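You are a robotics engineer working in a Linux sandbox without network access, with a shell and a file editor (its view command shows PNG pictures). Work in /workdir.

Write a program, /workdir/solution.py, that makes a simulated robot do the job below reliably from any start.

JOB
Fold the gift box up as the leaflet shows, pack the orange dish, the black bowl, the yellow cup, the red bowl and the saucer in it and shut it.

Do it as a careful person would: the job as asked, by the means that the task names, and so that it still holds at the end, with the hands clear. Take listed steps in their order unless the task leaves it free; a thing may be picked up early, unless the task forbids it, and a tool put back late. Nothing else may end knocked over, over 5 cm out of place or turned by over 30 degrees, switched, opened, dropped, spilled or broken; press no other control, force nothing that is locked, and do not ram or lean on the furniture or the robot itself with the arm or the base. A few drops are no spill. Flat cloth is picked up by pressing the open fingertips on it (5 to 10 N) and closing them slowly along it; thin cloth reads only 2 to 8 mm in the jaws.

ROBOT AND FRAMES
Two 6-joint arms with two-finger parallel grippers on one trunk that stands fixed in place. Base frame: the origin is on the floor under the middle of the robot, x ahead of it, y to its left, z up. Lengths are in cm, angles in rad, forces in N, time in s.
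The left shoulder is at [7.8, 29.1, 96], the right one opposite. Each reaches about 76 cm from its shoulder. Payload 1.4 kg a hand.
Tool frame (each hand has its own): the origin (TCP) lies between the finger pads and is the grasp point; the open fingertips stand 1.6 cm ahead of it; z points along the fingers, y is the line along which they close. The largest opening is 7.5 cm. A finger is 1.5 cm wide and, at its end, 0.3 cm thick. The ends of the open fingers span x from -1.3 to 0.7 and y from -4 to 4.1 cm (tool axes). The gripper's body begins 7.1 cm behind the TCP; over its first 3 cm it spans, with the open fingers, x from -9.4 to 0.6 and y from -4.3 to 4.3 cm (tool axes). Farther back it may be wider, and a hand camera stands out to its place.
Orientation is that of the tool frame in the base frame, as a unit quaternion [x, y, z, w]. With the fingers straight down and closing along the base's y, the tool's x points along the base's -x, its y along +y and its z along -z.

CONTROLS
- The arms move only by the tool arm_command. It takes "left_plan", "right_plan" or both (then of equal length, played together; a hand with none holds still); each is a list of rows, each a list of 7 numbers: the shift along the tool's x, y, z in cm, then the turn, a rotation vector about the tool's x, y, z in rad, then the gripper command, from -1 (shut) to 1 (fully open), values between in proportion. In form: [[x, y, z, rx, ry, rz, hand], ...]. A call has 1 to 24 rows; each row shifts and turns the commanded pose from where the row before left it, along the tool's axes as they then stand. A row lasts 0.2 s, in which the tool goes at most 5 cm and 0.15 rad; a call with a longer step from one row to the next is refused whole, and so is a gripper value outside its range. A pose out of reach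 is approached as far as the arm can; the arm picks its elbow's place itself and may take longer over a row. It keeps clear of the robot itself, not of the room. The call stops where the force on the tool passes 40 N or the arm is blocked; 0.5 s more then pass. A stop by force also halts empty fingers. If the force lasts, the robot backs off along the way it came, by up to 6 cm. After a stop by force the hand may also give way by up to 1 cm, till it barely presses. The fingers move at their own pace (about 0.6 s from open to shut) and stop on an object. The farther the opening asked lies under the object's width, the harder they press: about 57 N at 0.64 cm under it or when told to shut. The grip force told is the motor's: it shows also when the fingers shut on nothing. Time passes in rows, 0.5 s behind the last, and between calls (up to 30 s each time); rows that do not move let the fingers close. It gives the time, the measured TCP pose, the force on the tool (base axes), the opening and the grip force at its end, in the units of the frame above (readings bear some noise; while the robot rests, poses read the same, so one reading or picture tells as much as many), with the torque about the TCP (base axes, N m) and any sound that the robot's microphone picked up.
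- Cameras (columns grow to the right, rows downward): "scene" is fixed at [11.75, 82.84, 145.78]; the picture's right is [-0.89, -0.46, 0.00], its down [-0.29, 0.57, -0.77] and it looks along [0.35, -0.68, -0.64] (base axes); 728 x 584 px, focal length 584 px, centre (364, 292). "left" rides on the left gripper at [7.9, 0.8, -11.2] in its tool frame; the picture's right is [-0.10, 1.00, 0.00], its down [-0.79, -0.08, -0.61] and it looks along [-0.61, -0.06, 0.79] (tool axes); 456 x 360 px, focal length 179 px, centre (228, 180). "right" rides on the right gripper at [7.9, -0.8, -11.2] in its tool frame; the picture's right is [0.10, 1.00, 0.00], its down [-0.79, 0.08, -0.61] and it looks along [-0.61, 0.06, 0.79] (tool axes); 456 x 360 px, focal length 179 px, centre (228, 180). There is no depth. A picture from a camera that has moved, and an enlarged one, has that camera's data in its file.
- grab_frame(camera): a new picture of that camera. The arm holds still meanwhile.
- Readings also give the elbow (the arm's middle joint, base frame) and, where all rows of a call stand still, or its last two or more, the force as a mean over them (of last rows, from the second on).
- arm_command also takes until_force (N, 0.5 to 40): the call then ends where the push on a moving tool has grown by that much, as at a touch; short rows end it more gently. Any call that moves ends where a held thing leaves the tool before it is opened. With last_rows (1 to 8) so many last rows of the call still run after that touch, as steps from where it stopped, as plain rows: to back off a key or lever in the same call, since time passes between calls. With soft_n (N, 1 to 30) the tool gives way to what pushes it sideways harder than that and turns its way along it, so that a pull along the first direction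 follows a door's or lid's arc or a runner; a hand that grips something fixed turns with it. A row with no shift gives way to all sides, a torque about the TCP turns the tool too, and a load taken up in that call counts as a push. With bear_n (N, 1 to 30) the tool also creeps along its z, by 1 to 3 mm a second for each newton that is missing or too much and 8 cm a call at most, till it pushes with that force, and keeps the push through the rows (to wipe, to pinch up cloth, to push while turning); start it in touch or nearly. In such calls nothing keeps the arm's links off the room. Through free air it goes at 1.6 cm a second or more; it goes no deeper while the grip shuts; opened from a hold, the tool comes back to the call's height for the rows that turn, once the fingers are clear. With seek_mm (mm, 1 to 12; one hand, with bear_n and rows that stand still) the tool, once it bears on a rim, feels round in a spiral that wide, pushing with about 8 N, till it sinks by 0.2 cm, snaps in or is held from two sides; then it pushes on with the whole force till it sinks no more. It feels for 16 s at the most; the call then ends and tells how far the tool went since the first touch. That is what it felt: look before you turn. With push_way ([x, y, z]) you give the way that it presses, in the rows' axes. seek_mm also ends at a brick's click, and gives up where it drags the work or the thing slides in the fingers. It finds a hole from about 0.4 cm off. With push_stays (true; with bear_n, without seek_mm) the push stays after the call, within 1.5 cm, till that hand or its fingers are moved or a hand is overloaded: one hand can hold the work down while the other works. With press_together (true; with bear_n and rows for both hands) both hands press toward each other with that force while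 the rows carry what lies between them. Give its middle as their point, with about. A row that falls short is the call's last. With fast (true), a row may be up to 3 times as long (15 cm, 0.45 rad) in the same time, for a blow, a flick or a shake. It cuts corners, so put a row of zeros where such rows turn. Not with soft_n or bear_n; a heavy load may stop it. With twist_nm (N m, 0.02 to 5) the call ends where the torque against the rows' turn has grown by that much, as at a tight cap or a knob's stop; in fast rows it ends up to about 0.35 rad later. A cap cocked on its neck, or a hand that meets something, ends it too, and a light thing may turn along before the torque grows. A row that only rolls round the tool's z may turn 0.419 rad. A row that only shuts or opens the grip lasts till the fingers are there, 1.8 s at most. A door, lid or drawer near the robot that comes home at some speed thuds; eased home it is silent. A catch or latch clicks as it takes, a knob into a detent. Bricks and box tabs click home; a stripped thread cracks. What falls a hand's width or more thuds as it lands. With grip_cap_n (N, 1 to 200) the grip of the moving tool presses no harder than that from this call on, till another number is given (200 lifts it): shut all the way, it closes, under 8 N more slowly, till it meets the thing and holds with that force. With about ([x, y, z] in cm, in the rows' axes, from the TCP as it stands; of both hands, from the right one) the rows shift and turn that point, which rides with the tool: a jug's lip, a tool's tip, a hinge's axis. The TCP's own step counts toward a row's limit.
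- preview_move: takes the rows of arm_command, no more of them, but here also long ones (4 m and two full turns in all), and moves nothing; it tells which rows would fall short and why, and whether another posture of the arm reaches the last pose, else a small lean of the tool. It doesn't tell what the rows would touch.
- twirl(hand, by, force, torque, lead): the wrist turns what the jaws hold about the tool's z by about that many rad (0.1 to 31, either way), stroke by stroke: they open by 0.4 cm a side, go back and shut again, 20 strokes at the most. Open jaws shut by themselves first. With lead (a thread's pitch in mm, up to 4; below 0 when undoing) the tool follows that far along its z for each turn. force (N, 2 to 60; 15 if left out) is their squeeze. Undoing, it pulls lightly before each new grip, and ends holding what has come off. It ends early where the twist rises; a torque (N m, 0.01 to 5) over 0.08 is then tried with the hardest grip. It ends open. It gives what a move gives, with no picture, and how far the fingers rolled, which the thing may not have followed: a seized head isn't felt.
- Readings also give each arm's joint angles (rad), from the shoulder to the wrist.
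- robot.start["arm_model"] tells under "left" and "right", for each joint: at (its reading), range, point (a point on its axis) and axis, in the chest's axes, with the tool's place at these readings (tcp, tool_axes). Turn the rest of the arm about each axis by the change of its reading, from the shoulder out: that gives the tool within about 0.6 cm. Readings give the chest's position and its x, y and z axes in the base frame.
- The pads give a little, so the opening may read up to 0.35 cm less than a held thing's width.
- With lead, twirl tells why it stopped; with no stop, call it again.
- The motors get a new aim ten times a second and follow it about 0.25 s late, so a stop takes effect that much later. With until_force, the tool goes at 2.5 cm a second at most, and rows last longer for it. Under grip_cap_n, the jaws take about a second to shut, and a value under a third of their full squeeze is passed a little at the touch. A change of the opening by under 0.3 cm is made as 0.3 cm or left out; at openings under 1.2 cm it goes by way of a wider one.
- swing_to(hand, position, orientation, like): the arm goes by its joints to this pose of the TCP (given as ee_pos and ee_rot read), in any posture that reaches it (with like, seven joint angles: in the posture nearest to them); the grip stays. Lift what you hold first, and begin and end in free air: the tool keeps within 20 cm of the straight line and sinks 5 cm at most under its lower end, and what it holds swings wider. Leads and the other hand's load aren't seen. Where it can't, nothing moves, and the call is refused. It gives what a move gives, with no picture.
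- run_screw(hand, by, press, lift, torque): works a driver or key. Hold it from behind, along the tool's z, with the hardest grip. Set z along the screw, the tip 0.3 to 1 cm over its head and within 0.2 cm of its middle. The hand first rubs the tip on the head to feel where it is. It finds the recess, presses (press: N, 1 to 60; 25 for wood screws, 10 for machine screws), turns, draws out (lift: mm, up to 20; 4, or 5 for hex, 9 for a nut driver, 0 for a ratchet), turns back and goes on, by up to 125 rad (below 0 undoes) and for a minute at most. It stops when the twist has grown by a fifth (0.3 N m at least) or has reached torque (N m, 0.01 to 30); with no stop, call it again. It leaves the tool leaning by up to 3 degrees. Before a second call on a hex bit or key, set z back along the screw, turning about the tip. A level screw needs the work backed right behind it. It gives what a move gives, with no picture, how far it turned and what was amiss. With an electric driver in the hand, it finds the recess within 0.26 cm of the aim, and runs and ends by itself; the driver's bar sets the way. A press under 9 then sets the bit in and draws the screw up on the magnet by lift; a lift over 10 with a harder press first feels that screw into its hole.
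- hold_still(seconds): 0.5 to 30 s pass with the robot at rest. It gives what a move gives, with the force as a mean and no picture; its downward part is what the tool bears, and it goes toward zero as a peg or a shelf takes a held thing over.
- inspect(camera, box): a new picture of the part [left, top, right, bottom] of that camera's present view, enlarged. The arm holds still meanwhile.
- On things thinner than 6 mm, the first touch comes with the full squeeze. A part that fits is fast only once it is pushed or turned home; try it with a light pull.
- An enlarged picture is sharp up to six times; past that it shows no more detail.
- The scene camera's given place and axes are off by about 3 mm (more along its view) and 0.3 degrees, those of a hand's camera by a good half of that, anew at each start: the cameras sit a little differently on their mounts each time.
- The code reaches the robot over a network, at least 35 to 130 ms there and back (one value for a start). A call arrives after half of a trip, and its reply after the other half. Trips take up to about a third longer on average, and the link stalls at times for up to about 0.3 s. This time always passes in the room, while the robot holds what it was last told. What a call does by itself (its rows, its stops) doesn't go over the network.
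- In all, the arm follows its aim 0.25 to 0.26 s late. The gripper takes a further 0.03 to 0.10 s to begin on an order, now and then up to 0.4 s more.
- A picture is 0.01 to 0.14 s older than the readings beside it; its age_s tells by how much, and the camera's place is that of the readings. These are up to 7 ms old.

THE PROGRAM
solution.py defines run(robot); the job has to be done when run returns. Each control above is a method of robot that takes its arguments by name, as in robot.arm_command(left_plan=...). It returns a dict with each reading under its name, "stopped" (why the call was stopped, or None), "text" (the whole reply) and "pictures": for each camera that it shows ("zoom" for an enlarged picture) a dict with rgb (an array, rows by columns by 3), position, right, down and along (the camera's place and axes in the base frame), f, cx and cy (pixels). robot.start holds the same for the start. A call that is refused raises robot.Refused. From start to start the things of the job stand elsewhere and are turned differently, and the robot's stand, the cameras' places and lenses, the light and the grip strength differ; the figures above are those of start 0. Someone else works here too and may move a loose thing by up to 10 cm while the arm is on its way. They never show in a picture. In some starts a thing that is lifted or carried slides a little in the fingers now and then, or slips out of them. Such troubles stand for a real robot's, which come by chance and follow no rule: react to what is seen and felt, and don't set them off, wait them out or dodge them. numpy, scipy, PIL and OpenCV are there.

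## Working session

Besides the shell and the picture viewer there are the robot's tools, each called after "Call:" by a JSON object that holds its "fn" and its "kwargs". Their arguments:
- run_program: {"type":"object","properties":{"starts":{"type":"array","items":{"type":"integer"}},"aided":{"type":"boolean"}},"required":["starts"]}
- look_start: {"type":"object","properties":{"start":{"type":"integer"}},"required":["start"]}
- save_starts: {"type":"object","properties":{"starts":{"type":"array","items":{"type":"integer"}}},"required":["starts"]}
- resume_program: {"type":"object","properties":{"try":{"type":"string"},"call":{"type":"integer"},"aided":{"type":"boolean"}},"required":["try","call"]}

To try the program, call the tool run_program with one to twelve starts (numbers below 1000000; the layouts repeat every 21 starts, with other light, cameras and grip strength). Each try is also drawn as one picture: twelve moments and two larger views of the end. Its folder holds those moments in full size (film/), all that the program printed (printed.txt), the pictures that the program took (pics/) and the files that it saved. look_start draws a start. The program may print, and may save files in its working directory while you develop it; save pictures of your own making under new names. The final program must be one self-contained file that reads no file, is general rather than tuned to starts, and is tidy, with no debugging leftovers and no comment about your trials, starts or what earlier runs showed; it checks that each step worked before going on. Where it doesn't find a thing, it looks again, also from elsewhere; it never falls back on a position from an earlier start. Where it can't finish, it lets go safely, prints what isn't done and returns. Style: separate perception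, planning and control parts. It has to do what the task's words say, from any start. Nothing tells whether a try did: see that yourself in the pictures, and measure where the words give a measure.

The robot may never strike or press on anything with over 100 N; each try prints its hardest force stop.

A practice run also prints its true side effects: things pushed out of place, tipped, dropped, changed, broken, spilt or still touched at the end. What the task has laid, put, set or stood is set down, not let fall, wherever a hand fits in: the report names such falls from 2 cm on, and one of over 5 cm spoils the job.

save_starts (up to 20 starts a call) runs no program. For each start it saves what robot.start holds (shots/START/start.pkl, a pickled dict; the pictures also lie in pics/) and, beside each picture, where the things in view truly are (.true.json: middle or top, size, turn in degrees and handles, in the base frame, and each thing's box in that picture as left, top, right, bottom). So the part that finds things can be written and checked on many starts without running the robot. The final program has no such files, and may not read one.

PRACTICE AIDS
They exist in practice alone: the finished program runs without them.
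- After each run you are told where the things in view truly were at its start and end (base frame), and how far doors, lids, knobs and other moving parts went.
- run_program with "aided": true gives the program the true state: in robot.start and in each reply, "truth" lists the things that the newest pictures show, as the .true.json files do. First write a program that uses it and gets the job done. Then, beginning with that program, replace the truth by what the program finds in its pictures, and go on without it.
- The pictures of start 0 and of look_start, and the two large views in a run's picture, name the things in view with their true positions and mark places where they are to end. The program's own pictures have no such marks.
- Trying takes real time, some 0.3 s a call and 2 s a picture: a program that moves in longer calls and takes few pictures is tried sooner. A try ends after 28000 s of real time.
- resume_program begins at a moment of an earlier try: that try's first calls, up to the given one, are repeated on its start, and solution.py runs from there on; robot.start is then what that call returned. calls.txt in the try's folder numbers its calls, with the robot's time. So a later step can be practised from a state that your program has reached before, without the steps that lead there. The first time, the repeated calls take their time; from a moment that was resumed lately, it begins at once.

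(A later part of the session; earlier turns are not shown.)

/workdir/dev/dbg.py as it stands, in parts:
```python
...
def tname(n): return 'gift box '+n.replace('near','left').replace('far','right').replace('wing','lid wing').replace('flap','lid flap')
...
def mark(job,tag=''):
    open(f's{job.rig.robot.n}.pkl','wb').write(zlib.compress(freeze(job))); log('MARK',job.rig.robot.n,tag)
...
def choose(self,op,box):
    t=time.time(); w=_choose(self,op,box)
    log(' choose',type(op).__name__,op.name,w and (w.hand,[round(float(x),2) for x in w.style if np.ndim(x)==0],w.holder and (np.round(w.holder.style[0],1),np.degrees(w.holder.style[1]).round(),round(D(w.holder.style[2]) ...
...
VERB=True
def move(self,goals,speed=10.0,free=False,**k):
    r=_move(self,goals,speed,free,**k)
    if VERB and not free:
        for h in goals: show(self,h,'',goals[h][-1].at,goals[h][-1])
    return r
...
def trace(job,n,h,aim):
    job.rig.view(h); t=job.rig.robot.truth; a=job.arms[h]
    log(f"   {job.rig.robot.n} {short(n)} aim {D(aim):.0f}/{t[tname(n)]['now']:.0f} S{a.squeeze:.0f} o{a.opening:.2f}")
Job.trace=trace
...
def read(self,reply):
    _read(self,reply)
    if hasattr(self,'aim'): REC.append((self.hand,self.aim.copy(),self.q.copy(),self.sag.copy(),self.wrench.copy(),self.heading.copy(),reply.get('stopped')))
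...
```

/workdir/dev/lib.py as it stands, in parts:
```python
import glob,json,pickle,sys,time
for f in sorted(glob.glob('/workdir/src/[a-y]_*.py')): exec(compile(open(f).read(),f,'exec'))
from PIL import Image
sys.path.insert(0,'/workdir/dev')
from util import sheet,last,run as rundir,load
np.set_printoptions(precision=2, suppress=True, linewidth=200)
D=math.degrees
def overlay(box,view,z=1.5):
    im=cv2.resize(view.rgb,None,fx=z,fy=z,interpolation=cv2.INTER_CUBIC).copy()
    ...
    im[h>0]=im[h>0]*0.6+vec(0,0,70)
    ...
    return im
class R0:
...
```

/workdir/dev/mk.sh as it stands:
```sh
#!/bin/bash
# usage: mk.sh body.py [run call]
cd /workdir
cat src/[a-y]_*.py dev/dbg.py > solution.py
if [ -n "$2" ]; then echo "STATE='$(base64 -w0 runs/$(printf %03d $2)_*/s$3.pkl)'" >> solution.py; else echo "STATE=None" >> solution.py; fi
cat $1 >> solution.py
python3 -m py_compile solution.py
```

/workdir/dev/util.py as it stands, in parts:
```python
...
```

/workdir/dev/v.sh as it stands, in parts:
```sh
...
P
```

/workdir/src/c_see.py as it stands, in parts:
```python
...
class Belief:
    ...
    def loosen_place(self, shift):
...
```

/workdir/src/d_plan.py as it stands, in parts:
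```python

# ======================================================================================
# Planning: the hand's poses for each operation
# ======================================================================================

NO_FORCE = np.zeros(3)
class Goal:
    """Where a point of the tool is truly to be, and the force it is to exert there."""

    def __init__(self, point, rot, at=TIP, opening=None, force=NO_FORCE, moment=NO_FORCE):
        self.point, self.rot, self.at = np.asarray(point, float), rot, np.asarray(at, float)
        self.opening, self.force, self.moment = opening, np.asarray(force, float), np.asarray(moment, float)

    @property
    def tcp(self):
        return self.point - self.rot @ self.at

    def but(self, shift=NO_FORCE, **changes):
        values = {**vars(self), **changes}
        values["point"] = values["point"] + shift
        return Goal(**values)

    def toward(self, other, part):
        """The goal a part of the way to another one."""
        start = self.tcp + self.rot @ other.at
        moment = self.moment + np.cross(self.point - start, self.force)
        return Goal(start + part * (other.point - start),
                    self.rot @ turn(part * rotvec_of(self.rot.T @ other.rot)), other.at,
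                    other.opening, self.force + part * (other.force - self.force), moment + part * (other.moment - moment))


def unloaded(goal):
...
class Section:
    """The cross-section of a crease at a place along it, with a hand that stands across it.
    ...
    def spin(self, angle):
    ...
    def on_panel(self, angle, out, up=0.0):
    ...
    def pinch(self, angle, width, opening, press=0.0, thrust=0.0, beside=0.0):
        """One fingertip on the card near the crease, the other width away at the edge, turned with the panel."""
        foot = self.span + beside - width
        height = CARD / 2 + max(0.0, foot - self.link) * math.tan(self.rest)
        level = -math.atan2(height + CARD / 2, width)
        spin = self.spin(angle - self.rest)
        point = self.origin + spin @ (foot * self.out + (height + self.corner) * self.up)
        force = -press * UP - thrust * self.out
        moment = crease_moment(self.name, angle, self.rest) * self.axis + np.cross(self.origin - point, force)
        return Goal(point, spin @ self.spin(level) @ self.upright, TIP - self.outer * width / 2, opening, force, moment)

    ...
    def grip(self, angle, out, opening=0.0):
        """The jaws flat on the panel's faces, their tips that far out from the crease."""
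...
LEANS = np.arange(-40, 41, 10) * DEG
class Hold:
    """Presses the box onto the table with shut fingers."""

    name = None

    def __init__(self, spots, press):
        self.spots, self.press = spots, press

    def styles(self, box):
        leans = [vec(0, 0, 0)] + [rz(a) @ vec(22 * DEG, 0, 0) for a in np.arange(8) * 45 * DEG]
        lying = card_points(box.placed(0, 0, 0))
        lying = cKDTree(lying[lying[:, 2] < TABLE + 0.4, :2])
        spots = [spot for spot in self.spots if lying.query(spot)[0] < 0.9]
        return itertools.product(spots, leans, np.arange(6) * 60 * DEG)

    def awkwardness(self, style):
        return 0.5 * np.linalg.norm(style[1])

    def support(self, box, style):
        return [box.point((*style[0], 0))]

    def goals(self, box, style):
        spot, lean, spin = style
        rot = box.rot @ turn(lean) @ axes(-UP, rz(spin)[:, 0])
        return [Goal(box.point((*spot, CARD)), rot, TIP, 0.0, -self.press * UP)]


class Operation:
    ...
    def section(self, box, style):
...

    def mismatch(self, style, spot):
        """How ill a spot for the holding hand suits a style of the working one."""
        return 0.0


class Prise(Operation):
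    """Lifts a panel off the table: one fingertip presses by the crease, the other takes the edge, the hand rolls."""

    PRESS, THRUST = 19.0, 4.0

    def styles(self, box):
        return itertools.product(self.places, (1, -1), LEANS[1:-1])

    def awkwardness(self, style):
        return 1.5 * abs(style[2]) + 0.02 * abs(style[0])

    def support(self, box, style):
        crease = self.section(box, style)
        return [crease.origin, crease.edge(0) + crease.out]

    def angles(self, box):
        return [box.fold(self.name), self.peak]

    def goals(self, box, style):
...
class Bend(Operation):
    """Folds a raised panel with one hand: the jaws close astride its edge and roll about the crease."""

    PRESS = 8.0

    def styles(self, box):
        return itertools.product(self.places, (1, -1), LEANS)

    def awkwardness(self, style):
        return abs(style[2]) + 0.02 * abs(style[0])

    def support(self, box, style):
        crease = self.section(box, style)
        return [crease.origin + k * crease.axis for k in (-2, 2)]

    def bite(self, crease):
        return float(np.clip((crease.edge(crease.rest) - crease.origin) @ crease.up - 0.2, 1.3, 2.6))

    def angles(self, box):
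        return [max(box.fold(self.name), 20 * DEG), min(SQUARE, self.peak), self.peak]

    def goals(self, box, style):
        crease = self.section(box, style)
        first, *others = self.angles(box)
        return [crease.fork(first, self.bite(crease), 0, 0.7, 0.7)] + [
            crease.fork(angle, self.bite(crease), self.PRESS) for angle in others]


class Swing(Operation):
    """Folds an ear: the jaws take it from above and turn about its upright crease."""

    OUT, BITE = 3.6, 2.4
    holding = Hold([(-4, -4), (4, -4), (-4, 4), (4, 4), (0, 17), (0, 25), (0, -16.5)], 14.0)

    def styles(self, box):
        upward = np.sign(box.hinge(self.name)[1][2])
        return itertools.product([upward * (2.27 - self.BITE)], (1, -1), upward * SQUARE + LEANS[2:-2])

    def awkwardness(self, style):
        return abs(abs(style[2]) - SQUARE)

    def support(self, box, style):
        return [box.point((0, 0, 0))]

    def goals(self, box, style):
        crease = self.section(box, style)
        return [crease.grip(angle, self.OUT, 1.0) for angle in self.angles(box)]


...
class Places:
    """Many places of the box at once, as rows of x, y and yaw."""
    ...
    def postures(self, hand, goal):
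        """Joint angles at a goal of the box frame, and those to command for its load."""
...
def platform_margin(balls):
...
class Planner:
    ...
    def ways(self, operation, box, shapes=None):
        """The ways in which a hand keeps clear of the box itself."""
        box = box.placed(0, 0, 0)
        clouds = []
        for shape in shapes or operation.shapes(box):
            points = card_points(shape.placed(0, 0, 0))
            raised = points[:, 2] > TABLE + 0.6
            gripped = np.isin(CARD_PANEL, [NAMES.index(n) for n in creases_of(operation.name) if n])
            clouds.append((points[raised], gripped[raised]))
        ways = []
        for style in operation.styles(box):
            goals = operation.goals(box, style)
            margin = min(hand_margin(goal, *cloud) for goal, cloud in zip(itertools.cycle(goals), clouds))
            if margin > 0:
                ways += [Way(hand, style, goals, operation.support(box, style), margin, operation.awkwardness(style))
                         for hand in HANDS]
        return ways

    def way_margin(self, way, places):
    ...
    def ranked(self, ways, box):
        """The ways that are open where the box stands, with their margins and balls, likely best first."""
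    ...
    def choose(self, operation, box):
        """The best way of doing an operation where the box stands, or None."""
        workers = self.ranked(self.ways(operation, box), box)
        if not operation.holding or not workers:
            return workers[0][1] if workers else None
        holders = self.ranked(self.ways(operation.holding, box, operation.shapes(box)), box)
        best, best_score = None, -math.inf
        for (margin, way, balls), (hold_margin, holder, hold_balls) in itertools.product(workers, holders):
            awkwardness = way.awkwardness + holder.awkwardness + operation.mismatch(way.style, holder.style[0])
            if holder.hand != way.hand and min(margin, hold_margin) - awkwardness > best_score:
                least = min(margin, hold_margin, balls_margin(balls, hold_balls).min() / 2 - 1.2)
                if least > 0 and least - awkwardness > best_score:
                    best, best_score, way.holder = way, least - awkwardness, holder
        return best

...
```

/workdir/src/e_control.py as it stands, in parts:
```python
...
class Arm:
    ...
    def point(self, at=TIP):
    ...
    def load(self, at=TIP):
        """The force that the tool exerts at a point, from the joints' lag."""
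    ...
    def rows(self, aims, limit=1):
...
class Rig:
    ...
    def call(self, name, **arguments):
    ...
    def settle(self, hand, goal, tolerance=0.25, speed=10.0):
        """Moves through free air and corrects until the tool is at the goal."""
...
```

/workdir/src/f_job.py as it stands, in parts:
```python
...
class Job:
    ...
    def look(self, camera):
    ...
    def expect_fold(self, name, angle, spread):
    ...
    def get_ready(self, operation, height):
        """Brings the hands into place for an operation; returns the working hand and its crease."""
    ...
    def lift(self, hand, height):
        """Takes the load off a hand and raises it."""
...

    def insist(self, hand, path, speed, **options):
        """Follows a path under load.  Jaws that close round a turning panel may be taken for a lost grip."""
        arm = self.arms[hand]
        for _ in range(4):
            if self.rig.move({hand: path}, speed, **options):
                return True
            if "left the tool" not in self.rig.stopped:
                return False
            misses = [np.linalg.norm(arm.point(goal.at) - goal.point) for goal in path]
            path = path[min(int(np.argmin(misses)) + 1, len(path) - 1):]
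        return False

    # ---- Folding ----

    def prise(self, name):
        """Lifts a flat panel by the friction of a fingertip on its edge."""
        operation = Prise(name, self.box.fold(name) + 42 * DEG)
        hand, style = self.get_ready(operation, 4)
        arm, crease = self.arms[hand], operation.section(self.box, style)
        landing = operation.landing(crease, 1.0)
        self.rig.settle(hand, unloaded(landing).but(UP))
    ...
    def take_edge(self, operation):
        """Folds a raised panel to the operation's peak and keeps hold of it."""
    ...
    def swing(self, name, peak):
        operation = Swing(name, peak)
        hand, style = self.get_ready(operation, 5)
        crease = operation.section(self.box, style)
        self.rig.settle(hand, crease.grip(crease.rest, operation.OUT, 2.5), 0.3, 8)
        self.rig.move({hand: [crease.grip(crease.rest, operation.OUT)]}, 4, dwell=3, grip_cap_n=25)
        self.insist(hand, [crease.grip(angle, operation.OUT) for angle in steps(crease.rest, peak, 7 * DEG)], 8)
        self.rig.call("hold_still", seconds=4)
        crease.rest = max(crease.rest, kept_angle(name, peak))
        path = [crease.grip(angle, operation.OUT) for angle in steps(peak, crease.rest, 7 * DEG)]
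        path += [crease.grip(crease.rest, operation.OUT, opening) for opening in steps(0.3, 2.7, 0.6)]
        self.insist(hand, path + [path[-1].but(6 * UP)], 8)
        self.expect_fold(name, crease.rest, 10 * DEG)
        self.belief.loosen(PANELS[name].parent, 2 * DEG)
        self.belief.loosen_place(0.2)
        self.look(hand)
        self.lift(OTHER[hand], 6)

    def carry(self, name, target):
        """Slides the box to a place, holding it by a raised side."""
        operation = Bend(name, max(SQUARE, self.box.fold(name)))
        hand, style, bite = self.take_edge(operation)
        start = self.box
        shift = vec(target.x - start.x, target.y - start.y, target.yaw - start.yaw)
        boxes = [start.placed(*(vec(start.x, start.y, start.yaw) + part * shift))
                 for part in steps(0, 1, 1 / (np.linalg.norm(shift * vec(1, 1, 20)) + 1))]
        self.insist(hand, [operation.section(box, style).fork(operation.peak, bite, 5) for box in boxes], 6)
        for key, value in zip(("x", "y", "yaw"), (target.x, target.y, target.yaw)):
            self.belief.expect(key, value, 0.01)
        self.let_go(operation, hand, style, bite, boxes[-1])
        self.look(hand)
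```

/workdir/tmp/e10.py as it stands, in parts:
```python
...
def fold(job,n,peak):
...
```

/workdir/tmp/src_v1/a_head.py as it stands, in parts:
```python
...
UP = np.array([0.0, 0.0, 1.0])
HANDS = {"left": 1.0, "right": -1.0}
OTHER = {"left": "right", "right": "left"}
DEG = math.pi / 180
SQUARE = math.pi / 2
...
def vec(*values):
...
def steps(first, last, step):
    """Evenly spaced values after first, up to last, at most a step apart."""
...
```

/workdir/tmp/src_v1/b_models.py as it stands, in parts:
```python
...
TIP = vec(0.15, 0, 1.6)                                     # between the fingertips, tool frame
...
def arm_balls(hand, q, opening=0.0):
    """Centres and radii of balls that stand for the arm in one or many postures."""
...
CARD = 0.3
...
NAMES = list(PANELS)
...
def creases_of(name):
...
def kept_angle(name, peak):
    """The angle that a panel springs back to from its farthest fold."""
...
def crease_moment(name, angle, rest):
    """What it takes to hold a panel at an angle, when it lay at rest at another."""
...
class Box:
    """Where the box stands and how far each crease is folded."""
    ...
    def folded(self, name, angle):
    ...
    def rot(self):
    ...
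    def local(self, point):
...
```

```bash
cd /workdir; cat runs/036_start10/log.txt | cut -c1-200; cat runs/036_start2/log.txt | cut -c1-200
```

```text
0 t0 first sh0.92/203/2 box 40.0,-16.1,5/40.1,-16.2,5 
 choose Prise near side ('right', [-5.82, -1.0, 0.0], None) 0.1s
3 t8 look sh0.88/178/7 box 39.9,-16.0,5/40.1,-16.2,5 
   10 ns aim 42/42 S14 o4.69
13 t30 look sh0.91/161/3 box 39.7,-16.1,4/39.9,-16.3,4 ns 19±4/19
MARK 13 prised
 choose Bend near side ('right', [0.0, -1.0, 0.0], None) 0.2s
15 t32 look sh0.95/175/4 box 39.7,-16.1,4/39.9,-16.3,4 ns 21/19
21 t44 look sh0.91/150/4 box 41.8,-13.4,16/42.2,-13.6,16 ns 38/37
MARK 21 carried
 choose Bend near side ('left', [0.0, 1.0, 0.7], None) 0.1s
24 t55 look sh0.97/166/7 box 41.8,-13.5,16/42.2,-13.6,16 ns 38/37
30 t73 look sh0.96/132/1 box 41.6,-13.5,15/41.8,-13.4,15 ns 82/84 nfe 0±8/-7 nbe 1±8/-7
   CHEAT ['near front ear', 'near back ear'] True
MARK 30 near
 choose Prise far side ('right', [0.0, -1.0, 0.0], None) 0.1s
33 t83 look sh0.96/137/5 box 41.7,-13.4,15/41.8,-13.4,15 ns 84/84 nfe -7 nbe -7
   40 fs aim 42/41 S11 o4.66
42 STOP stopped in row 1 (right hand): the held thing left the tool; the commanded 
44 t106 look sh0.97/119/5 box 40.9,-13.5,14/41.3,-13.5,14 ns 84/84 nfe -7 nbe -7 fs 17±3/19
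 choose Bend far side ('right', [0.0, 1.0, 0.0], None) 0.2s
47 t113 look sh0.93/141/6 box 41.1,-13.4,14/41.3,-13.5,14 ns 84/84 nfe -7 nbe -7 fs 18/19
50 STOP stopped in row 11 (right hand): the held thing left the tool; the commanded
54 t131 look sh0.88/145/2 box 41.5,-13.4,15/41.3,-13.4,15 ns 84/83 nfe -7 nbe -7 fs 42/42
MARK 54 
 choose Bend far side ('right', [0.0, 1.0, 0.0], None) 0.2s
56 t133 look sh0.86/153/7 box 41.4,-13.3,15/41.3,-13.4,15 ns 83/83 nfe -7 nbe -7 fs 42/42
62 t152 look sh0.91/119/2 box 41.1,-13.2,16/41.0,-13.2,16 ns 83/83 nfe -7 nbe -7 fs 88±10/85 ffe 0±8/-8 fbe 0±8/-8
   CHEAT ['far front ear', 'far back ear'] True
MARK 62 far
 choose Swing near front ear ('right', [-0.13, 1.0, 1.57], (array([ 0, 25]), array([0., 0., 0.]), 60)) 0.8s
65 t161 look sh0.93/171/10 box 41.0,-13.3,16/41.0,-13.2,16 ns 82/83 nfe -7 nbe -7/-7 fs 84/85 ffe -8 fbe -8/-8
69 t168 look sh0.95/110/4 box 40.9,-13.3,16/41.0,-13.2,16 ns 82 nfe -7/-7 nbe -7 fs 84 ffe -8 fbe -8
75 t186 look sh0.97/195/3 box 40.9,-13.4,16/41.0,-13.2,16 ns 84/82 nfe 88±10/86 nbe -7 fs 84 ffe -8 fbe -8
MARK 76 near front ear
 choose Swing far front ear ('right', [0.13, 1.0, -1.22], (array([ 0, 25]), array([0., 0., 0.]), 60)) 0.8s
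79 t193 look sh0.95/175/2 box 40.8,-13.4,16/41.0,-13.2,16 ns 84/82 nfe 88±10 nbe -7/-7 fs 83/85 ffe -8 fbe -8/-8
83 t200 look sh0.93/145/3 box 40.9,-13.3,16/41.0,-13.2,16 ns 84 nfe 88 nbe -7 fs 83 ffe -8/-8 fbe -8
91 t219 look sh0.96/135/1 box 40.9,-13.4,16/41.0,-13.2,16 ns 84 nfe 88/86 nbe -7 fs 82/84 ffe 92/85 fbe -8
   CHEAT ['far front ear'] True
MARK 92 far front ear
 choose Swing near back ear ('right', [0.13, -1.0, -1.57], (array([ 0, 25]), array([-22.,   0.,   0.]), 180)) 0.7s
96 t232 look sh0.95/224/10 box 41.0,-13.2,16/41.0,-13.2,16 ns 84/82 nfe 85 nbe -7/-7 fs 83/84 ffe 85 fbe -8/-8
100 t241 look sh0.95/93/13 box 40.9,-13.1,16/41.0,-13.2,16 ns 84/82 nfe 85/86 nbe -7/-7 fs 83 ffe 85 fbe -9/-8
106 t258 look sh0.95/228/6 box 40.8,-13.1,16/41.0,-13.2,16 ns 85/83 nfe 85 nbe 88±10/85 fs 83/84 ffe 85 fbe -9/-8
MARK 107 near back ear
 choose Swing far back ear None 0.0s
FAILED no way to reach the far back ear
MARK 107 far back ear
0 t0 first sh0.98/326/2 box 40.2,-2.6,-11/39.8,-2.5,-11 
 choose Prise near side ('right', [0.0, -1.0, -0.17], None) 0.1s
3 t10 look sh0.96/165/7 box 40.2,-2.6,-11/39.8,-2.5,-11 
   10 ns aim 42/40 S5 o4.67
13 t33 look sh0.96/161/2 box 39.9,-2.6,-11/39.5,-2.5,-11 ns 19±2/19
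MARK 13 prised
 choose Bend near side ('left', [0.0, 1.0, 0.0], None) 0.2s
16 t43 look sh0.97/143/6 box 39.8,-2.8,-12/39.5,-2.5,-11 ns 19/19
^^^^^^^^^^^^^^^^^^^^^^^^^^^^^^^^^^^^^^^^^^^^^^^
  File "solution.py", line 1485, in insist
    if self.rig.move({hand: path}, speed, **options):
       ~~~~~~~~~~~~~^^^^^^^^^^^^^^^^^^^^^^^^^^^^^^^^
  File "solution.py", line 1670, in move
    r=_move(self,goals,speed,free,**k)
  File "solution.py", line 1368, in move
    aims = arm.aims(path, speed * 0.2, min(0.13, speed * 0.025))
  File "solution.py", line 1281, in aims
    q_next, lag_next = self.joints_for(goal, q)
                       ~~~~~~~~~~~~~~~^^^^^^^^^
  File "solution.py", line 1262, in joints_for
    raise Failed(f"the {self.hand} hand can't reach {np.round(goal.point)}")
sol.Failed: the left hand can't reach [ 33. -11.  78.]
```

View /workdir/runs/036_start10/film.png

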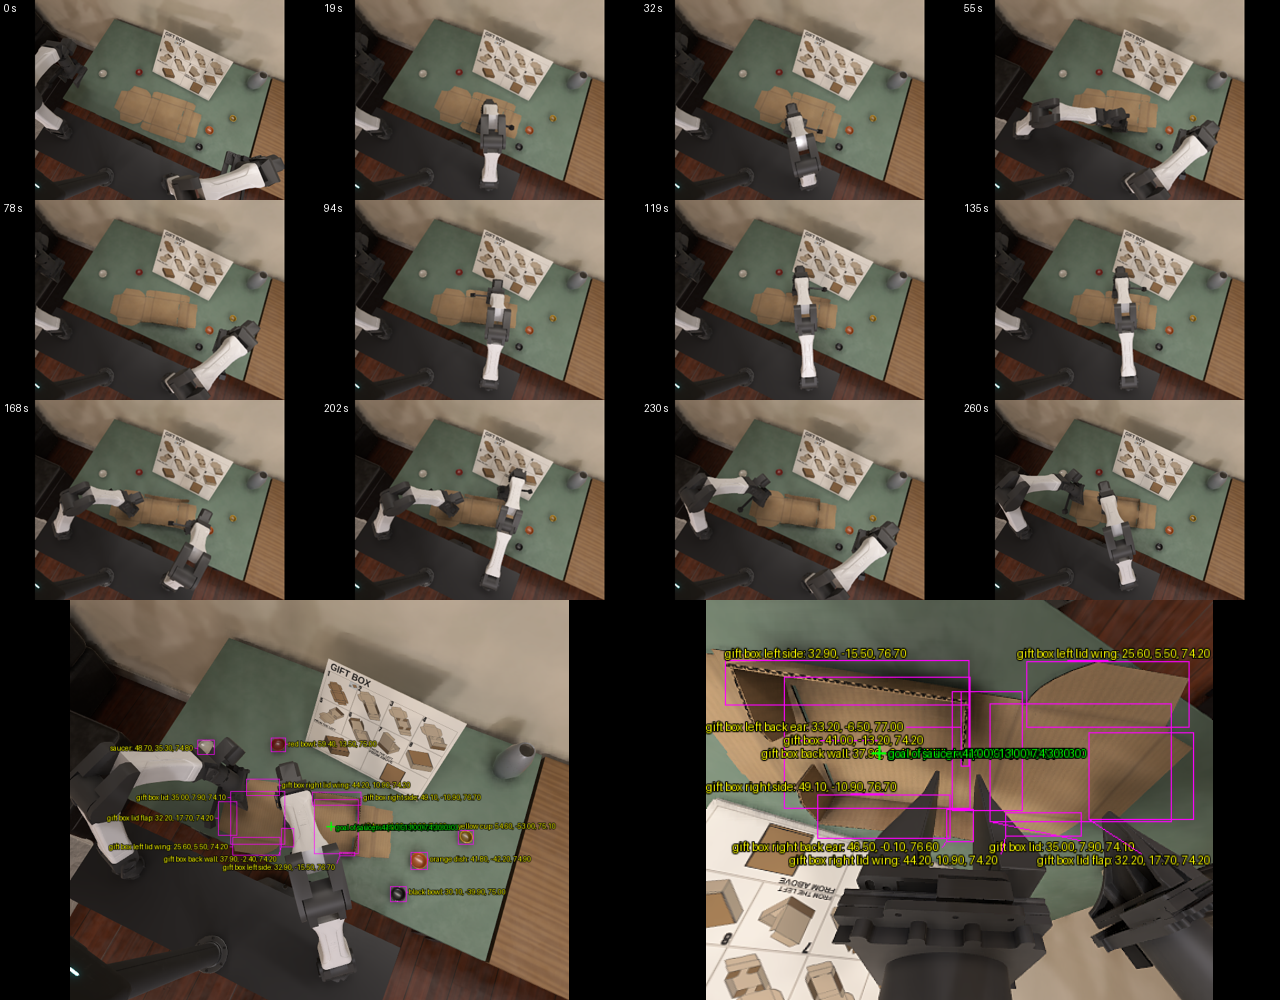

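```bash
cd /workdir; python3 - <<'P'
s=open('src/d_plan.py').read()
s=s.replace('''    def mismatch(self, style, spot):
        """How ill a spot for the holding hand suits a style of the working one."""
        return 0.0
''','''    @property
    def touched(self):
        """The panels that the fingers may touch."""
        return creases_of(self.name)

    def styles(self, box):
        return itertools.product(self.places, (1, -1), LEANS)

    def awkwardness(self, style):
        return abs(style[2]) + 0.02 * abs(style[0])
''')
s=s.replace('''    PRESS = 8.0

    def styles(self, box):
        return itertools.product(self.places, (1, -1), LEANS)

    def awkwardness(self, style):
        return abs(style[2]) + 0.02 * abs(style[0])

''','''    PRESS = 8.0

''')
s=s.replace("    name = None\n\n    def __init__(self, spots","    touched = []\n\n    def __init__(self, spots")
s=s.replace("[NAMES.index(n) for n in creases_of(operation.name) if n]","[NAMES.index(name) for name in operation.touched]")
s=s.replace(" + operation.mismatch(way.style, holder.style[0])","")
s=s.replace('''

# ======================================================================================
# Planning: reach,''','''

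class Raise(Bend):
    """Stands the front wall up, holding it by the inner wall."""

    holding = Hold([(0, 4), (-3.5, 4), (3.5, 4), (0, 11), (0, 17)], 18.0)
    touched = ["front wall", "wall top", "inner wall"]
    STAGES = np.array([(0, 90), (30, 80), (60, 60), (88, 40)]) * DEG         # front wall, inner wall

    def __init__(self):
        super().__init__("inner wall", SQUARE)

    def shape(self, box, front):
        return box.folded("front wall", front).folded("inner wall", np.interp(front, *self.STAGES.T))

    def shapes(self, box):
        return [box] + [self.shape(box, front) for front in self.STAGES[:, 0]]

    def goal(self, shape, rest, style, bite, opening=0.0):
        """The grip that holds the walls in a shape, when they would rest in another."""
        crease, wall = self.section(shape, style), Section(shape, "front wall", *style)
        top, foot = (crease_moment(name, shape.fold(name), rest.fold(name)) for name in ("inner wall", "front wall"))
        force = (foot - top) / 5.4 * crease.up - 3 * math.sin(wall.rest) * crease.out
        goal = crease.grip(crease.rest, crease.length - bite, opening)
        return goal.but(force=force, moment=top * crease.axis + np.cross(crease.origin - goal.point, force))

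    def goals(self, box, style):
        rest = box.folded("inner wall", kept_angle("inner wall", SQUARE))
        return super().goals(box, style)[:1] + [self.goal(shape, rest, style, 1.5) for shape in self.shapes(box)[1:]]


class Tuck(Operation):
    """Rolls the inner wall over the ears with one finger, then pinches both walls till the tabs are home."""

    holding = Raise.holding
    touched = Raise.touched + ["near front ear", "far front ear"]
    OUT = 2.9

    def __init__(self):
        super().__init__("inner wall", math.pi)

    def styles(self, box):
        return itertools.product(self.places, (1, -1), LEANS[2:-2])

    def support(self, box, style):
        return [box.point((x, -8, 0)) for x in (-4, 4)]

    def shape(self, box, angle):
        """The shape on the way in which the inner wall has an angle to the table."""
        first = box.fold("front wall") + box.fold("inner wall")
        front = np.interp(angle, (first, max(first + 0.2, 145 * DEG)), (box.fold("front wall"), SQUARE))
        return box.folded("front wall", front).folded("inner wall", angle - front)

    def angles(self, box):
        return [box.fold("front wall") + box.fold("inner wall"), *vec(160, 190, 230, 270) * DEG]

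    def shapes(self, box):
        return [self.shape(box, angle) for angle in self.angles(box)]

    def goal(self, box, style, angle):
        shape = self.shape(box, angle)
        crease, wall = self.section(shape, style), Section(box, "front wall", *style)
        degrees = angle / DEG
        roll = np.interp(degrees, (190, 250), (-25 * DEG, 0))
        tip = crease.on_panel(crease.rest, self.OUT, -CARD / 2) + wall.corner * UP
        tip = tip + np.interp(degrees, (150, 210), (CARD, 0)) * wall.out
        snug = ((wall.origin - tip) @ wall.out + CARD / 2) / math.cos(roll)
        opening = float(np.interp(degrees, (172, 192), (5.8, snug)))
        push = crease_moment(self.name, crease.rest, box.fold(self.name)) / (self.OUT + 0.3)
        inward = np.interp(angle, (self.angles(box)[0], 145 * DEG, 200 * DEG, 240 * DEG), (0, 6, 5, 0))
        force = -inward * wall.out - max(0.0, -push * math.cos(angle), 4.0 * (degrees > 180)) * UP
        return Goal(tip, wall.spin(roll) @ wall.upright, TIP - wall.outer * opening / 2, opening, force)

    def goals(self, box, style):
        first, *others = [self.goal(box, style, angle) for angle in self.angles(box)]
        return [first.but(box.rot @ vec(0, -1.2, 0))] + others


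# ======================================================================================
# Planning: reach,''')
open('src/d_plan.py','w').write(s)

s=open('src/f_job.py').read()
a=s.index("    def insist("); b=s.index("    # ---- Folding")
s=s[:a]+'''    def insist(self, hand, path, speed, against=None, **options):
        """Follows a path under load, while a hand that holds the box takes up half of the sideways push.

        Jaws that close round a turning panel may be taken for a lost grip; the path then goes on.
        """
        arm = self.arms[hand]
        for _ in range(4):
            goals = {hand: path}
            if against:
                goals[OTHER[hand]] = [against.but(force=against.force - goal.force * vec(0.5, 0.5, 0)) for goal in path]
            if self.rig.move(goals, speed, **options):
                return True
            if "left the tool" not in self.rig.stopped:
                return False
            misses = [np.linalg.norm(arm.point(goal.at) - goal.point) for goal in path]
            path = path[min(int(np.argmin(misses)) + 1, len(path) - 1):]
        return False

'''+s[b:]
s=s.replace('''    def carry(self''','''    def raise_front(self):
        operation = Raise()
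        hand, style, bite = self.take_edge(operation)
        holder, box = self.arms[OTHER[hand]].goal, self.box
        rest = box.folded("inner wall", max(box.fold("inner wall"), kept_angle("inner wall", SQUARE)))
        peak = operation.STAGES[-1, 0]
        shapes = [operation.shape(box, front) for front in steps(box.fold("front wall"), peak, 5 * DEG)]
        self.insist(hand, [operation.goal(shape, rest, style, bite) for shape in shapes], 6, holder)
        self.trace("front wall", hand, peak)
        self.rig.call("hold_still", seconds=5)
        rest = rest.folded("front wall", kept_angle("front wall", peak))
        path = [operation.goal(rest.folded("front wall", front), rest, style, bite)
                for front in steps(peak, rest.fold("front wall"), 5 * DEG)]
        path += [unloaded(path[-1]).but(opening=opening) for opening in steps(0.3, 3.0, 0.4)]
        self.insist(hand, path + [path[-1].but(-(bite + 3) * path[-1].rot[:, 2])], 7, holder)
        for name in ("front wall", "inner wall"):
            self.expect_fold(name, rest.fold(name), 8 * DEG)
        self.belief.loosen_place(0.4)
        self.look(hand)
        self.lift(OTHER[hand], 8)

    def tuck(self):
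        operation = Tuck()
        hand, style = self.get_ready(operation, 4)
        holder, box = self.arms[OTHER[hand]].goal, self.box
        self.rig.settle(hand, unloaded(operation.goals(box, style)[0]), 0.4, 8)
        first, *_, last = operation.angles(box)
        for a, b in zip((first, 150 * DEG, 180 * DEG, 205 * DEG, 235 * DEG), (150 * DEG, 180 * DEG, 205 * DEG, 235 * DEG, last)):
            path = [operation.goal(box, style, angle) for angle in steps(a, b, 4 * DEG)]
            self.insist(hand, path, 5, holder, grip_cap_n=200)
            self.trace("front wall", hand, b)
        self.insist(hand, [path[-1].but(opening=0.0)], 5, holder, dwell=5)
        self.trace("front wall", hand, b)
        path = [unloaded(path[-1]).but(opening=opening) for opening in steps(0.6, 2.6, 0.4)]
        self.insist(hand, path + [path[-1].but(7 * UP)], 7, holder)
        self.expect_fold("front wall", SQUARE, 2 * DEG)
        self.expect_fold("inner wall", math.pi, 2 * DEG)
        self.belief.loosen_place(0.4)
        self.look(hand)
        self.lift(OTHER[hand], 8)

    def carry(self''')
open('src/f_job.py','w').write(s)
s=open('dev/dbg.py').read()
s=s.replace('''S{a.squeeze:.0f} o{a.opening:.2f}")''','''S{a.squeeze:.0f} o{a.opening:.2f}",*([[round(t[tname(k)]['now']) for k in('wall top','inner wall','near front ear','far front ear','near side','far side')],t['gift box']['centre'],t['gift box']['tilt'],job.box.local(a.point(a.goal.at)).round(1),job.box.local(a.goal.point).round(1),(job.box.rot.T@a.load()).round()] if n=='front wall' else []))''')
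open('dev/dbg.py','w').write(s)
P
cat > tmp/e14.py <<'P'
CHEAT=True; VERB=False
def up(job,n,least=15):
    for i in range(5):
        if job.box.fold(n)<RAD(least): job.prise(n)
def main(job):
    up(job,'inner wall'); mark(job,'prised')
    job.raise_front(); mark(job,'raised')
    job.tuck(); mark(job,'tucked')
P
dev/mk.sh tmp/e14.py 2>&1; sed -i 's#runs/$(printf %03d $2)_\*/s$3.pkl#runs/$(printf %03d $2)_*$4/s$3.pkl#' dev/mk.sh; dev/mk.sh tmp/e14.py 36 107 start10; tail -2 runs/036_start10/calls.txt
```

```text
106 257.7 s grab_frame
107 259.8 s arm_command
```

Call:
{"fn": "resume_program", "kwargs": {"try": "036_start10", "call": 107, "aided": true}}

```text
start 10: the program ran to its end; ended at 260 s after 0 calls; force stops 0; side effects: none; picture: runs/037_start10/film.png
truly, at the start (base frame, cm): gift box middle [40.1, -16.2, 74.1], turned 5.0 degrees; orange dish middle [41.8, -42.2, 74.9], turned -41.0 degrees; gift box inside top [40.1, -16.0, 74.3], turned 5.0 degrees; black bowl middle [30.1, -39.9, 75.0], turned -173.0 degrees; yellow cup middle [54.6, -53.0, 75.1], turned 9.0 degrees; red bowl middle [59.4, 13.5, 75.0], turned -95.0 degrees; saucer middle [48.7, 35.3, 74.8], turned -85.0 degrees; gift box lid flap middle [37.4, 15.9, 74.1], turned to 0.0 degrees (shut 90.0, open 0.0); gift box left front ear middle [30.4, -28.3, 74.1], turned to -0.0 degrees (shut 90.0, open 0.0); gift box left lid wing middle [28.6, 5.2, 74.1], turned to 0.0 degrees (shut 90.0, open 0.0); gift box lid middle [38.3, 5.7, 74.1], turned to 0.0 degrees (shut 90.0, open 0.0); gift box inner wall middle [41.5, -33.1, 74.1], turned to -0.0 degrees (shut 90.0, open 0.0); gift box right lid wing middle [47.9, 6.8, 74.1], turned to 0.0 degrees (shut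 90.0, open 0.0); gift box wall top middle [41.3, -30.3, 74.1], turned to -0.0 degrees (shut 90.0, open 0.0); gift box front wall middle [41.0, -27.4, 74.1], turned to -0.0 degrees (shut 90.0, open 0.0)
truly, at the end (base frame, cm): gift box middle [41.0, -13.2, 74.2], turned 16.0 degrees; orange dish middle [41.8, -42.2, 74.9], turned -41.0 degrees; gift box inside top [41.0, -13.0, 74.3], turned 16.0 degrees; black bowl middle [30.1, -39.9, 75.0], turned -173.0 degrees; yellow cup middle [54.6, -53.0, 75.1], turned 9.0 degrees; red bowl middle [59.4, 13.5, 75.0], turned -95.0 degrees; saucer middle [48.7, 35.3, 74.8], turned -85.0 degrees; gift box left back ear middle [33.2, -6.5, 77.0], turned to 85.2 degrees (shut 90.0, open 0.0); gift box lid middle [35.0, 7.9, 74.1], turned to 0.0 degrees (shut 90.0, open 0.0); gift box lid flap middle [32.2, 17.7, 74.2], turned to 0.1 degrees (shut 90.0, open 0.0); gift box back wall middle [37.9, -2.4, 74.2], turned to -0.0 degrees (shut 90.0, open 0.0); gift box left side middle [32.9, -15.5, 76.7], turned to 82.7 degrees (shut 90.0, open 0.0); gift box right lid wing middle [44.2, 10.9, 74.2], turned to 0.2 degrees (shut 90.0, open 0.0); gift box left lid wing middle [25.6, 5.5, 74.2], turned to 0.1 degrees (shut 90.0, open 0.0); gift box right back ear middle [46.5, -0.1, 76.6], turned to -8.4 degrees (shut 90.0, open 0.0); gift box right side middle [49.1, -10.9, 76.7], turned to 83.8 degrees (shut 90.0, open 0.0)
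truly, parts that move: gift box lid flap turns from 90 (shut) to 0 (open) degrees: 0 at the start, 0 to 0.1 on the way, 0.1 at the end; gift box left front ear turns from 90 (shut) to 0 (open) degrees: -0 at the start, -19.6 to 148.1 on the way, 85.5 at the end; gift box left lid wing turns from 90 (shut) to 0 (open) degrees: 0 at the start, 0 to 0.1 on the way, 0.1 at the end; gift box lid turns from 90 (shut) to 0 (open) degrees: 0 at the start, -0.4 to 0.9 on the way, 0 at the end; gift box inner wall turns from 90 (shut) to 0 (open) degrees: -0 at the start, -0.1 to -0 on the way, -0.1 at the end; gift box right lid wing turns from 90 (shut) to 0 (open) degrees: 0 at the start, 0 to 0.2 on the way, 0.2 at the end; gift box wall top turns from 90 (shut) to 0 (open) degrees: -0 at the start, -0 to -0 on the way, -0 at the end; gift box front wall turns from 90 (shut) to 0 (open) degrees: -0 at the start, -0 to 0.7 on the way, 0.4 at the end
```

```bash
cd /workdir; dev/v.sh 3
```

```text
 choose Prise inner wall None 0.1s
Traceback (most recent call last):
  File "solution.py", line 1805, in run
    main(JOB)
    ~~~~^^^^^
  File "solution.py", line 1834, in main
    up(job,'inner wall'); mark(job,'prised')
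    ~~^^^^^^^^^^^^^^^^^^
  File "solution.py", line 1832, in up
    if job.box.fold(n)<RAD(least): job.prise(n)
                                   ~~~~~~~~~^^^
  File "solution.py", line 1581, in prise
    hand, style = self.get_ready(operation, 4)
                  ~~~~~~~~~~~~~~^^^^^^^^^^^^^^
  File "solution.py", line 1534, in get_ready
    raise Failed(f"no way to reach the {operation.name}")
sol.Failed: no way to reach the inner wall
```

```bash
cd /workdir; cat > dev/off.py <<'P'
exec(open('/workdir/dev/lib.py').read())
RAD=math.radians
class FakeRoom:
    def __init__(s,edge): s.edge=edge
    def table_margin(s,p): return p[...,0]-s.edge
    def obstacles(s): return np.array([[s.edge+42,y,z] for y in range(-20,21,2) for z in range(74,100,2)],float)
def st(b,**k):
    for n,v in k.items():
        for name in NAMES:
            if (''.join(w[0] for w in name.split()) if ' ' in name else name)==n: b=b.folded(name,RAD(v))
    return b
def sty(w): return w and (w.hand,[round(float(x),2) for x in w.style if np.ndim(x)==0],w.holder and (np.round(w.holder.style[0],1),np.degrees(w.holder.style[1]).round(),round(D(w.holder.style[2]))))
P
cat > tmp/t3.py <<'P'
exec(open('/workdir/dev/off.py').read())
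pl=Planner(FakeRoom(23)); b0=Box(41,-13,RAD(16))
sides=st(b0,ns=84,fs=84,nfe=-7,ffe=-7,nbe=-7,fbe=-7); ears=st(sides,nfe=86,ffe=86,nbe=86,fbe=86)
for tag,b in(('flat',b0),('sides',sides),('ears',ears)):
  for pk in(30,42,55):
    op=Prise('inner wall',RAD(pk)); print(tag,pk,len(pl.ways(op,b)),sty(pl.choose(op,b)))
b=st(ears,iw=18)
for op,b in((Raise(),b),(Tuck(),st(ears,fw=50,iw=40))):
    print(type(op).__name__,len(pl.ways(op,b)),len(pl.ranked(pl.ways(op,b),b)),sty(pl.choose(op,b)))
P
python3 tmp/t3.py
```

```text
flat 30 72 ('right', [0.0, 1.0, 0.0], None)
flat 42 72 ('right', [0.0, 1.0, 0.0], None)
flat 55 60 ('right', [0.0, 1.0, 0.0], None)
sides 30 36 ('right', [0.0, 1.0, 0.35], None)
sides 42 28 ('right', [1.5, 1.0, 0.35], None)
sides 55 18 ('right', [0.0, 1.0, 0.52], None)
ears 30 4 ('right', [-1.5, 1.0, 0.35], None)
ears 42 0 None
ears 55 0 None
Raise 96 16 ('right', [0.0, 1.0, 0.0], (array([ 0, 17]), array([-22.,   0.,   0.]), 180))
Tuck 48 9 ('right', [0.0, 1.0, 0.0], (array([ 0, 17]), array([0., 0., 0.]), 180))
```

```bash
cd /workdir; python3 - <<'P'
s=open('src/d_plan.py').read()
s=s.replace('''    PRESS, THRUST = 19.0, 4.0

''','''    PRESS, THRUST = 19.0, 4.0

    def section(self, box, style):
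        crease = super().section(box, style)
        crease.origin, crease.link = crease.origin + crease.link * crease.out, 0.0
        return crease

''')
s=s.replace("max(0.0, foot - self.link) * math.tan","max(0.0, foot) * math.tan")
open('src/d_plan.py','w').write(s)
P
cat >> dev/off.py <<'P'
def fmap(pl,op,b,places):
    best={h:np.full(len(places.rows),-9.) for h in HANDS}
    for w in pl.ways(op,b):
        m=pl.way_margin(w,places); ok=np.flatnonzero(m>np.maximum(0,best[w.hand]))
        if len(ok):
            sub=Places(places.rows[ok])
            for g in w.goals:
                for q in sub.postures(w.hand,g): m[ok]=np.minimum(m[ok],platform_margin(arm_balls(w.hand,q,g.opening)))
        best[w.hand]=np.maximum(best[w.hand],m)
    return best
XS=np.arange(32,55,3); YS=np.arange(12,-25,-4); YAWS=(-30,-15,0,15,30)
def showmaps(pl,ops):
    places=Places([(x,y,RAD(a)) for x in XS for a in YAWS for y in YS])
    maps=[]
    for op,b in ops:
        m=fmap(pl,op,b,places); maps.append((f'{type(op).__name__} {op.name} {D(op.peak):.0f}',m))
    return maps
def pr(tag,l,r=None):
    print(tag)
    ch=np.where(l>.3,np.where(r>.3,'B','L'),np.where(r>.3,'R',np.where(np.maximum(l,r)>0,'+','.'))) if r is not None else l
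    for x,row in zip(XS,ch.reshape(len(XS),len(YAWS),-1)): print(x,' '.join(''.join(c) for c in row))
P
cat > tmp/t3.py <<'P'
exec(open('/workdir/dev/off.py').read())
pl=Planner(FakeRoom(23)); b0=Box(41,-13,RAD(16))
sides=st(b0,ns=84,fs=84,nfe=-7,ffe=-7,nbe=-7,fbe=-7,iw=18); ears=st(sides,nfe=86,ffe=86,nbe=86,fbe=86)
ops=[(Bend('near side',RAD(147)),st(b0,ns=38)),(Bend('far side',RAD(147)),st(b0,ns=84,fs=42))]+[(Swing(n+' ear',RAD(147)),sides) for n in('near front','far front','near back','far back')]+[(Raise(),ears),(Tuck(),st(ears,fw=50,iw=40))]
t=time.time()
print('yaws',YAWS,'y',YS)
for tag,m in showmaps(pl,ops): pr(tag,m['left'],m['right'])
print(time.time()-t)
P
python3 tmp/t3.py
```

```text
yaws (-30, -15, 0, 15, 30) y [ 12   8   4   0  -4  -8 -12 -16 -20 -24]
Bend near side 147
32 ...+++++++ .......... .......... .......... ++++......
35 RRRRRRRRRR RRRRRRRRRR BBBBBBB++. LLLLLLLLLL LLLLLLLL+.
38 RRRRRRRRRR RRRRRRRRR+ .+RBL+.... LLLLLLLLL. LLLLLLLLLL
41 RRRRRRRRRR RRRRRRRR+. .......... LLLLLLLL.. LLLLLLLLLL
44 RRRRRRRRRR .RRRRR+... .......... +LLLLL.... LLLLLLLLL.
47 RRRRRRRRR+ .......... .......... .......... LLLLLLLL..
50 +RRRRRRR.. .......... .......... .......... LLLLLL+...
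53 ...RR+.... .......... .......... .......... .+LL......
Bend far side 147
32 RRBBBRRRRR ..RRRRRRRR ..+.+..... LLLLL..... LLBBBLL+RR
35 BBBBRRRRRR RBBBBRRRRR LLBBBRRR+. LLBBBBL++R LLLBBBBBRR
38 BBBRRRRRRR LBBBRRRRRR LLBBBRRRRR LLLBBBRRRR LLLLBBBRRR
41 BBRRRRRRRR LLBRRRRRRR LLLBRRRRRR LLLLBRRRRR LLLLLBBRRR
44 .+RRRRRRRR L..RRRRRRR LL+.+RRRRR LLLL..RRRR LLLLL+.RRR
47 ...RRRRRRR .....RRRRR +.....+RRR LL.......R LLLL....RR
50 .....RRRRR .......RRR .......... .......... LL.......R
53 .......... .......... .......... .......... ..........
Swing near front ear 147
32 .......... .......... .......... L.RRRRRRRR RRRRRRRRRR
35 .......... .......... LLL+RRRRRR L.RRRRRRRR RRRRRRRRRR
38 .......... .......... LLLLRRRRRR L+RRRRRRRR RRRRRRRRRR
41 +++++++... LLLL+++RRR LLL+RRRRRR L+RRRRRRRR RRRRRRRRRR
44 LLLLL++..R LLLL+++RRR LLL+RRRRRR L+RRRRRRRR +RRRRRRRRR
47 LLLL+++..R LLL++++RRR LL++RRRRRR L+RRRRRRRR +RRRRRRRRR
50 LLLL++...R LL+++.+RRR L+++RRRRRR ++RRRRRRRR +++RRRRRRR
53 LLL+++...+ LL+++..RRR +++.+RRRRR +++RRRRRRR ++++RRRRRR
Swing far front ear 147
32 ......++++ ...+++++++ .+++++++++ .+++++++.. ..++++....
35 .....+++++ ..++++++++ .+++++++++ ..++++++.. ....++....
38 .....+++++ ..++++++++ ..++++++++ ...+++++.. ..........
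41 .....+++++ ..++++++++ ...+++++++ .....+++.. ..........
44 ....++++++ ...+++++++ ....++++++ .......... ..........
47 ....++++++ .....+++++ .......... .......... ..........
50 ......++++ .......+.. .......... .......... ..........
53 .......... .......... .......... .......... ..........
Swing near back ear 147
32 LLLLLLLLRR LLLLL.RRRR .......... .......... ..........
35 LLLLLLL+RR LLLLL.RRRR LLL+RRRRRR .......... ..........
38 LLLLLLLLRR LLLLL+RRRR LLLRRRRRRR .......... ..........
41 LLLLLLL+RR LLLLL+RRRR LLL+RRRRRR +++RRRRRRR ++++++++++
44 LLLLLL++RR LLLLL+RRRR LLL+RRRRRR +++RRRRRRR ++RRRRRRRR
47 LLLLLL++RR LLLLL+RRRR LLL++RRRRR ++++RRRRRR +++RRRRRRR
50 LLLL+++++R LLLLL++RRR LLL+++RRRR +.+++RRRRR .++RRRRRRR
53 LLL++++.++ LLLL+++++R LL+.+++RRR ..+++RRRRR .+++RRRRRR
Swing far back ear 147
32 .++++..... ++++++.... ++++++.... ++++...... +.......++
35 .++....... +++++..... ++++++.... +++++..... ++......++
38 .......... ++++...... +++++..... +++++..... ++.....+++
41 .......... ++........ ++++...... +++++....+ ++.....+++
44 .......... .......... +++....... ++++...... +++.....++
47 .......... .......... .......... ++........ +++......+
50 .......... .......... .......... .......... +.........
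53 .......... .......... .......... .......... ..........
Raise inner wall 90
32 L......... LLL...RRRR LLL.RRRRRR LLLRRRRRRR LLRRRRRRRR
35 LL+....++R LLL..+RRRR LLBBRRRRRR BBBRRRRRRR BBRRRRRRRR
38 LLLL...RRR LLLL+RRRRR LBBBRRRRRR BBBRRRRRRR BBRRRRRRRR
41 LLLLL+RRRR LLLBBRRRRR LBBBRRRRRR BBBRRRRRRR BRRRRRRRRR
44 LLLLLBBRRR LLLBBRRRRR LBBBRRRRRR BBRRRRRRRR BRRRRRRRRR
47 LLLLLBRRRR LLLBBRRRRR LLBRRRRRRR BBRRRRRRRR RRRRRRRRRR
50 LLLLLLRRRR LLLLRRRRRR LLBRRRRRRR LRRRRRRRRR RRRRRRRRRR
53 LLLLLLRRRR LLLLRRRRRR LL+RRRRRRR .RRRRRRRRR RRRRRRRRRR
Tuck inner wall 180
32 RRRRRRRRRR RRRRRRRRRR RRRRRRRRRR RRRRRRRRRR RRRRRRRRRR
35 RRRRRRRRRR BRRRRRRRRR RRRRRRRRRR RRRRRRRRRR RRRRRRRRRR
38 BRRRRRRRRR BRRRRRRRRR RRRRRRRRRR RRRRRRRRRR RRRRRRRRRR
41 BBRRRRRRRR BRRRRRRRRR RRRRRRRRRR RRRRRRRRRR RRRRRRRRRR
44 BBBRRRRRRR BRRRRRRRRR RRRRRRRRRR RRRRRRRRRR RRRRRRRRRR
47 BBBRRRRRRR BRRRRRRRRR RRRRRRRRRR RRRRRRRRRR RRRRRRRR..
50 BBRRRRRRRR RRRRRRRRRR RRRRRRRRRR RRRRRRRRRR ..........
53 LBRRRRRRRR .RRRRRRRRR .RRRRRRRRR .+RRRRRRR. ..........
2.4655563831329346
```

```bash
cd /workdir; python3 - <<'P'
s=open('src/d_plan.py').read()
s=s.replace("OUT, BITE = 3.6, 2.4","OUT, BITE = 4.2, 1.6")
open('src/d_plan.py','w').write(s)
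s=open('src/f_job.py').read()
s=s.replace("4, dwell=3, grip_cap_n=25)","4, dwell=3, grip_cap_n=200)")
open('src/f_job.py','w').write(s)
s=open('tmp/t3.py').read()
s=s.replace("t=time.time()","ops=ops[2:6]; t=time.time()")
open('tmp/t4.py','w').write(s)
P
python3 tmp/t4.py
```

```text
yaws (-30, -15, 0, 15, 30) y [ 12   8   4   0  -4  -8 -12 -16 -20 -24]
Swing near front ear 147
32 .......... .......... .......... L.RRRRRRRR RRRRRRRRRR
35 .......... .......... LLLLRRRRRR L+RRRRRRRR RRRRRRRRRR
38 .......... .......... LLL+RRRRRR L.RRRRRRRR RRRRRRRRRR
41 LLLLLLL... LLLLLLRRRR LLLLRRRRRR LRRRRRRRRR RRRRRRRRRR
44 LLLLLLL..R LLLLLLRRRR LLLLRRRRRR L.RRRRRRRR RRRRRRRRRR
47 LLLLLLL..R LLLLLLRRRR LLLLRRRRRR LRRRRRRRRR RRRRRRRRRR
50 LLLLLL...R LLLLL.+RRR LLLLRRRRRR L.RRRRRRRR RRRRRRRRRR
53 LLLLLL...+ LLLL+..RRR LLL.+RRRRR L+RRRRRRRR RRRRRRRRRR
Swing far front ear 147
32 +...+RRRRR .+RRRRRRRR RRRRRRRRRR .RRRRRRRR+ ..RRRRR+..
35 ++..+RRRRR ++RRRRRRRR .RRRRRRRRR ..RRRRRRR+ ...+RRR+..
38 L+.++RRRRR +RRRRRRRRR ..RRRRRRRR ...RRRRRR+ .....R++..
41 +..+RRRRRR .+RRRRRRRR ...RRRRRRR .....RRRR+ ......+...
44 ...+RRRRRR ...RRRRRRR ....RRRRRR ........++ ..........
47 ..++RRRRRR .....RRRRR .......... .......... ..........
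50 ....+RRRRR .......+.. .......... .......... ..........
53 .......... .......... .......... .......... ..........
Swing near back ear 147
32 LLLLLLLLRR LLLLL.RRRR .......... .......... ..........
35 LLLLLLLLRR LLLLL+RRRR LLLRRRRRRR .......... ..........
38 LLLLLLLLRR LLLLL.RRRR LLL+RRRRRR .......... ..........
41 LLLLLLLLRR LLLLLLRRRR LLLRRRRRRR LRRRRRRRRR RRRRRRRRRR
44 LLLLLLLLRR LLLLL.RRRR LLLRRRRRRR LRRRRRRRRR RRRRRRRRRR
47 LLLLLLLLRR LLLLLLRRRR LLLRRRRRRR LRRRRRRRRR RRRRRRRRRR
50 LLLLLLLL+R LLLLL.RRRR LLLRRRRRRR +.RRRRRRRR .RRRRRRRRR
53 LLLLLLL.RR LLLLL+RRRR LL+.RRRRRR ..+RRRRRRR .RRRRRRRRR
Swing far back ear 147
32 LLLLL..... LLLLLL.... LLLLLLL... LLLLL+...+ LL+...++RR
35 LLL+...... LLLLL..... LLLLLL.... LLLLL++.+R LL+..++RRR
38 +L........ LLLL...... LLLLL..... LLLLLL+.+R LL++.+RRRR
41 +......... LL........ LLLL...... LLLLL+.++R LLL+..+RRR
44 .......... .......... LLL....... LLLL....+R LLL+...+RR
47 .......... .......... .......... LL........ LLL++....R
50 .......... .......... .......... .......... LL+.......
53 .......... .......... .......... .......... ..........
0.5487551689147949
```

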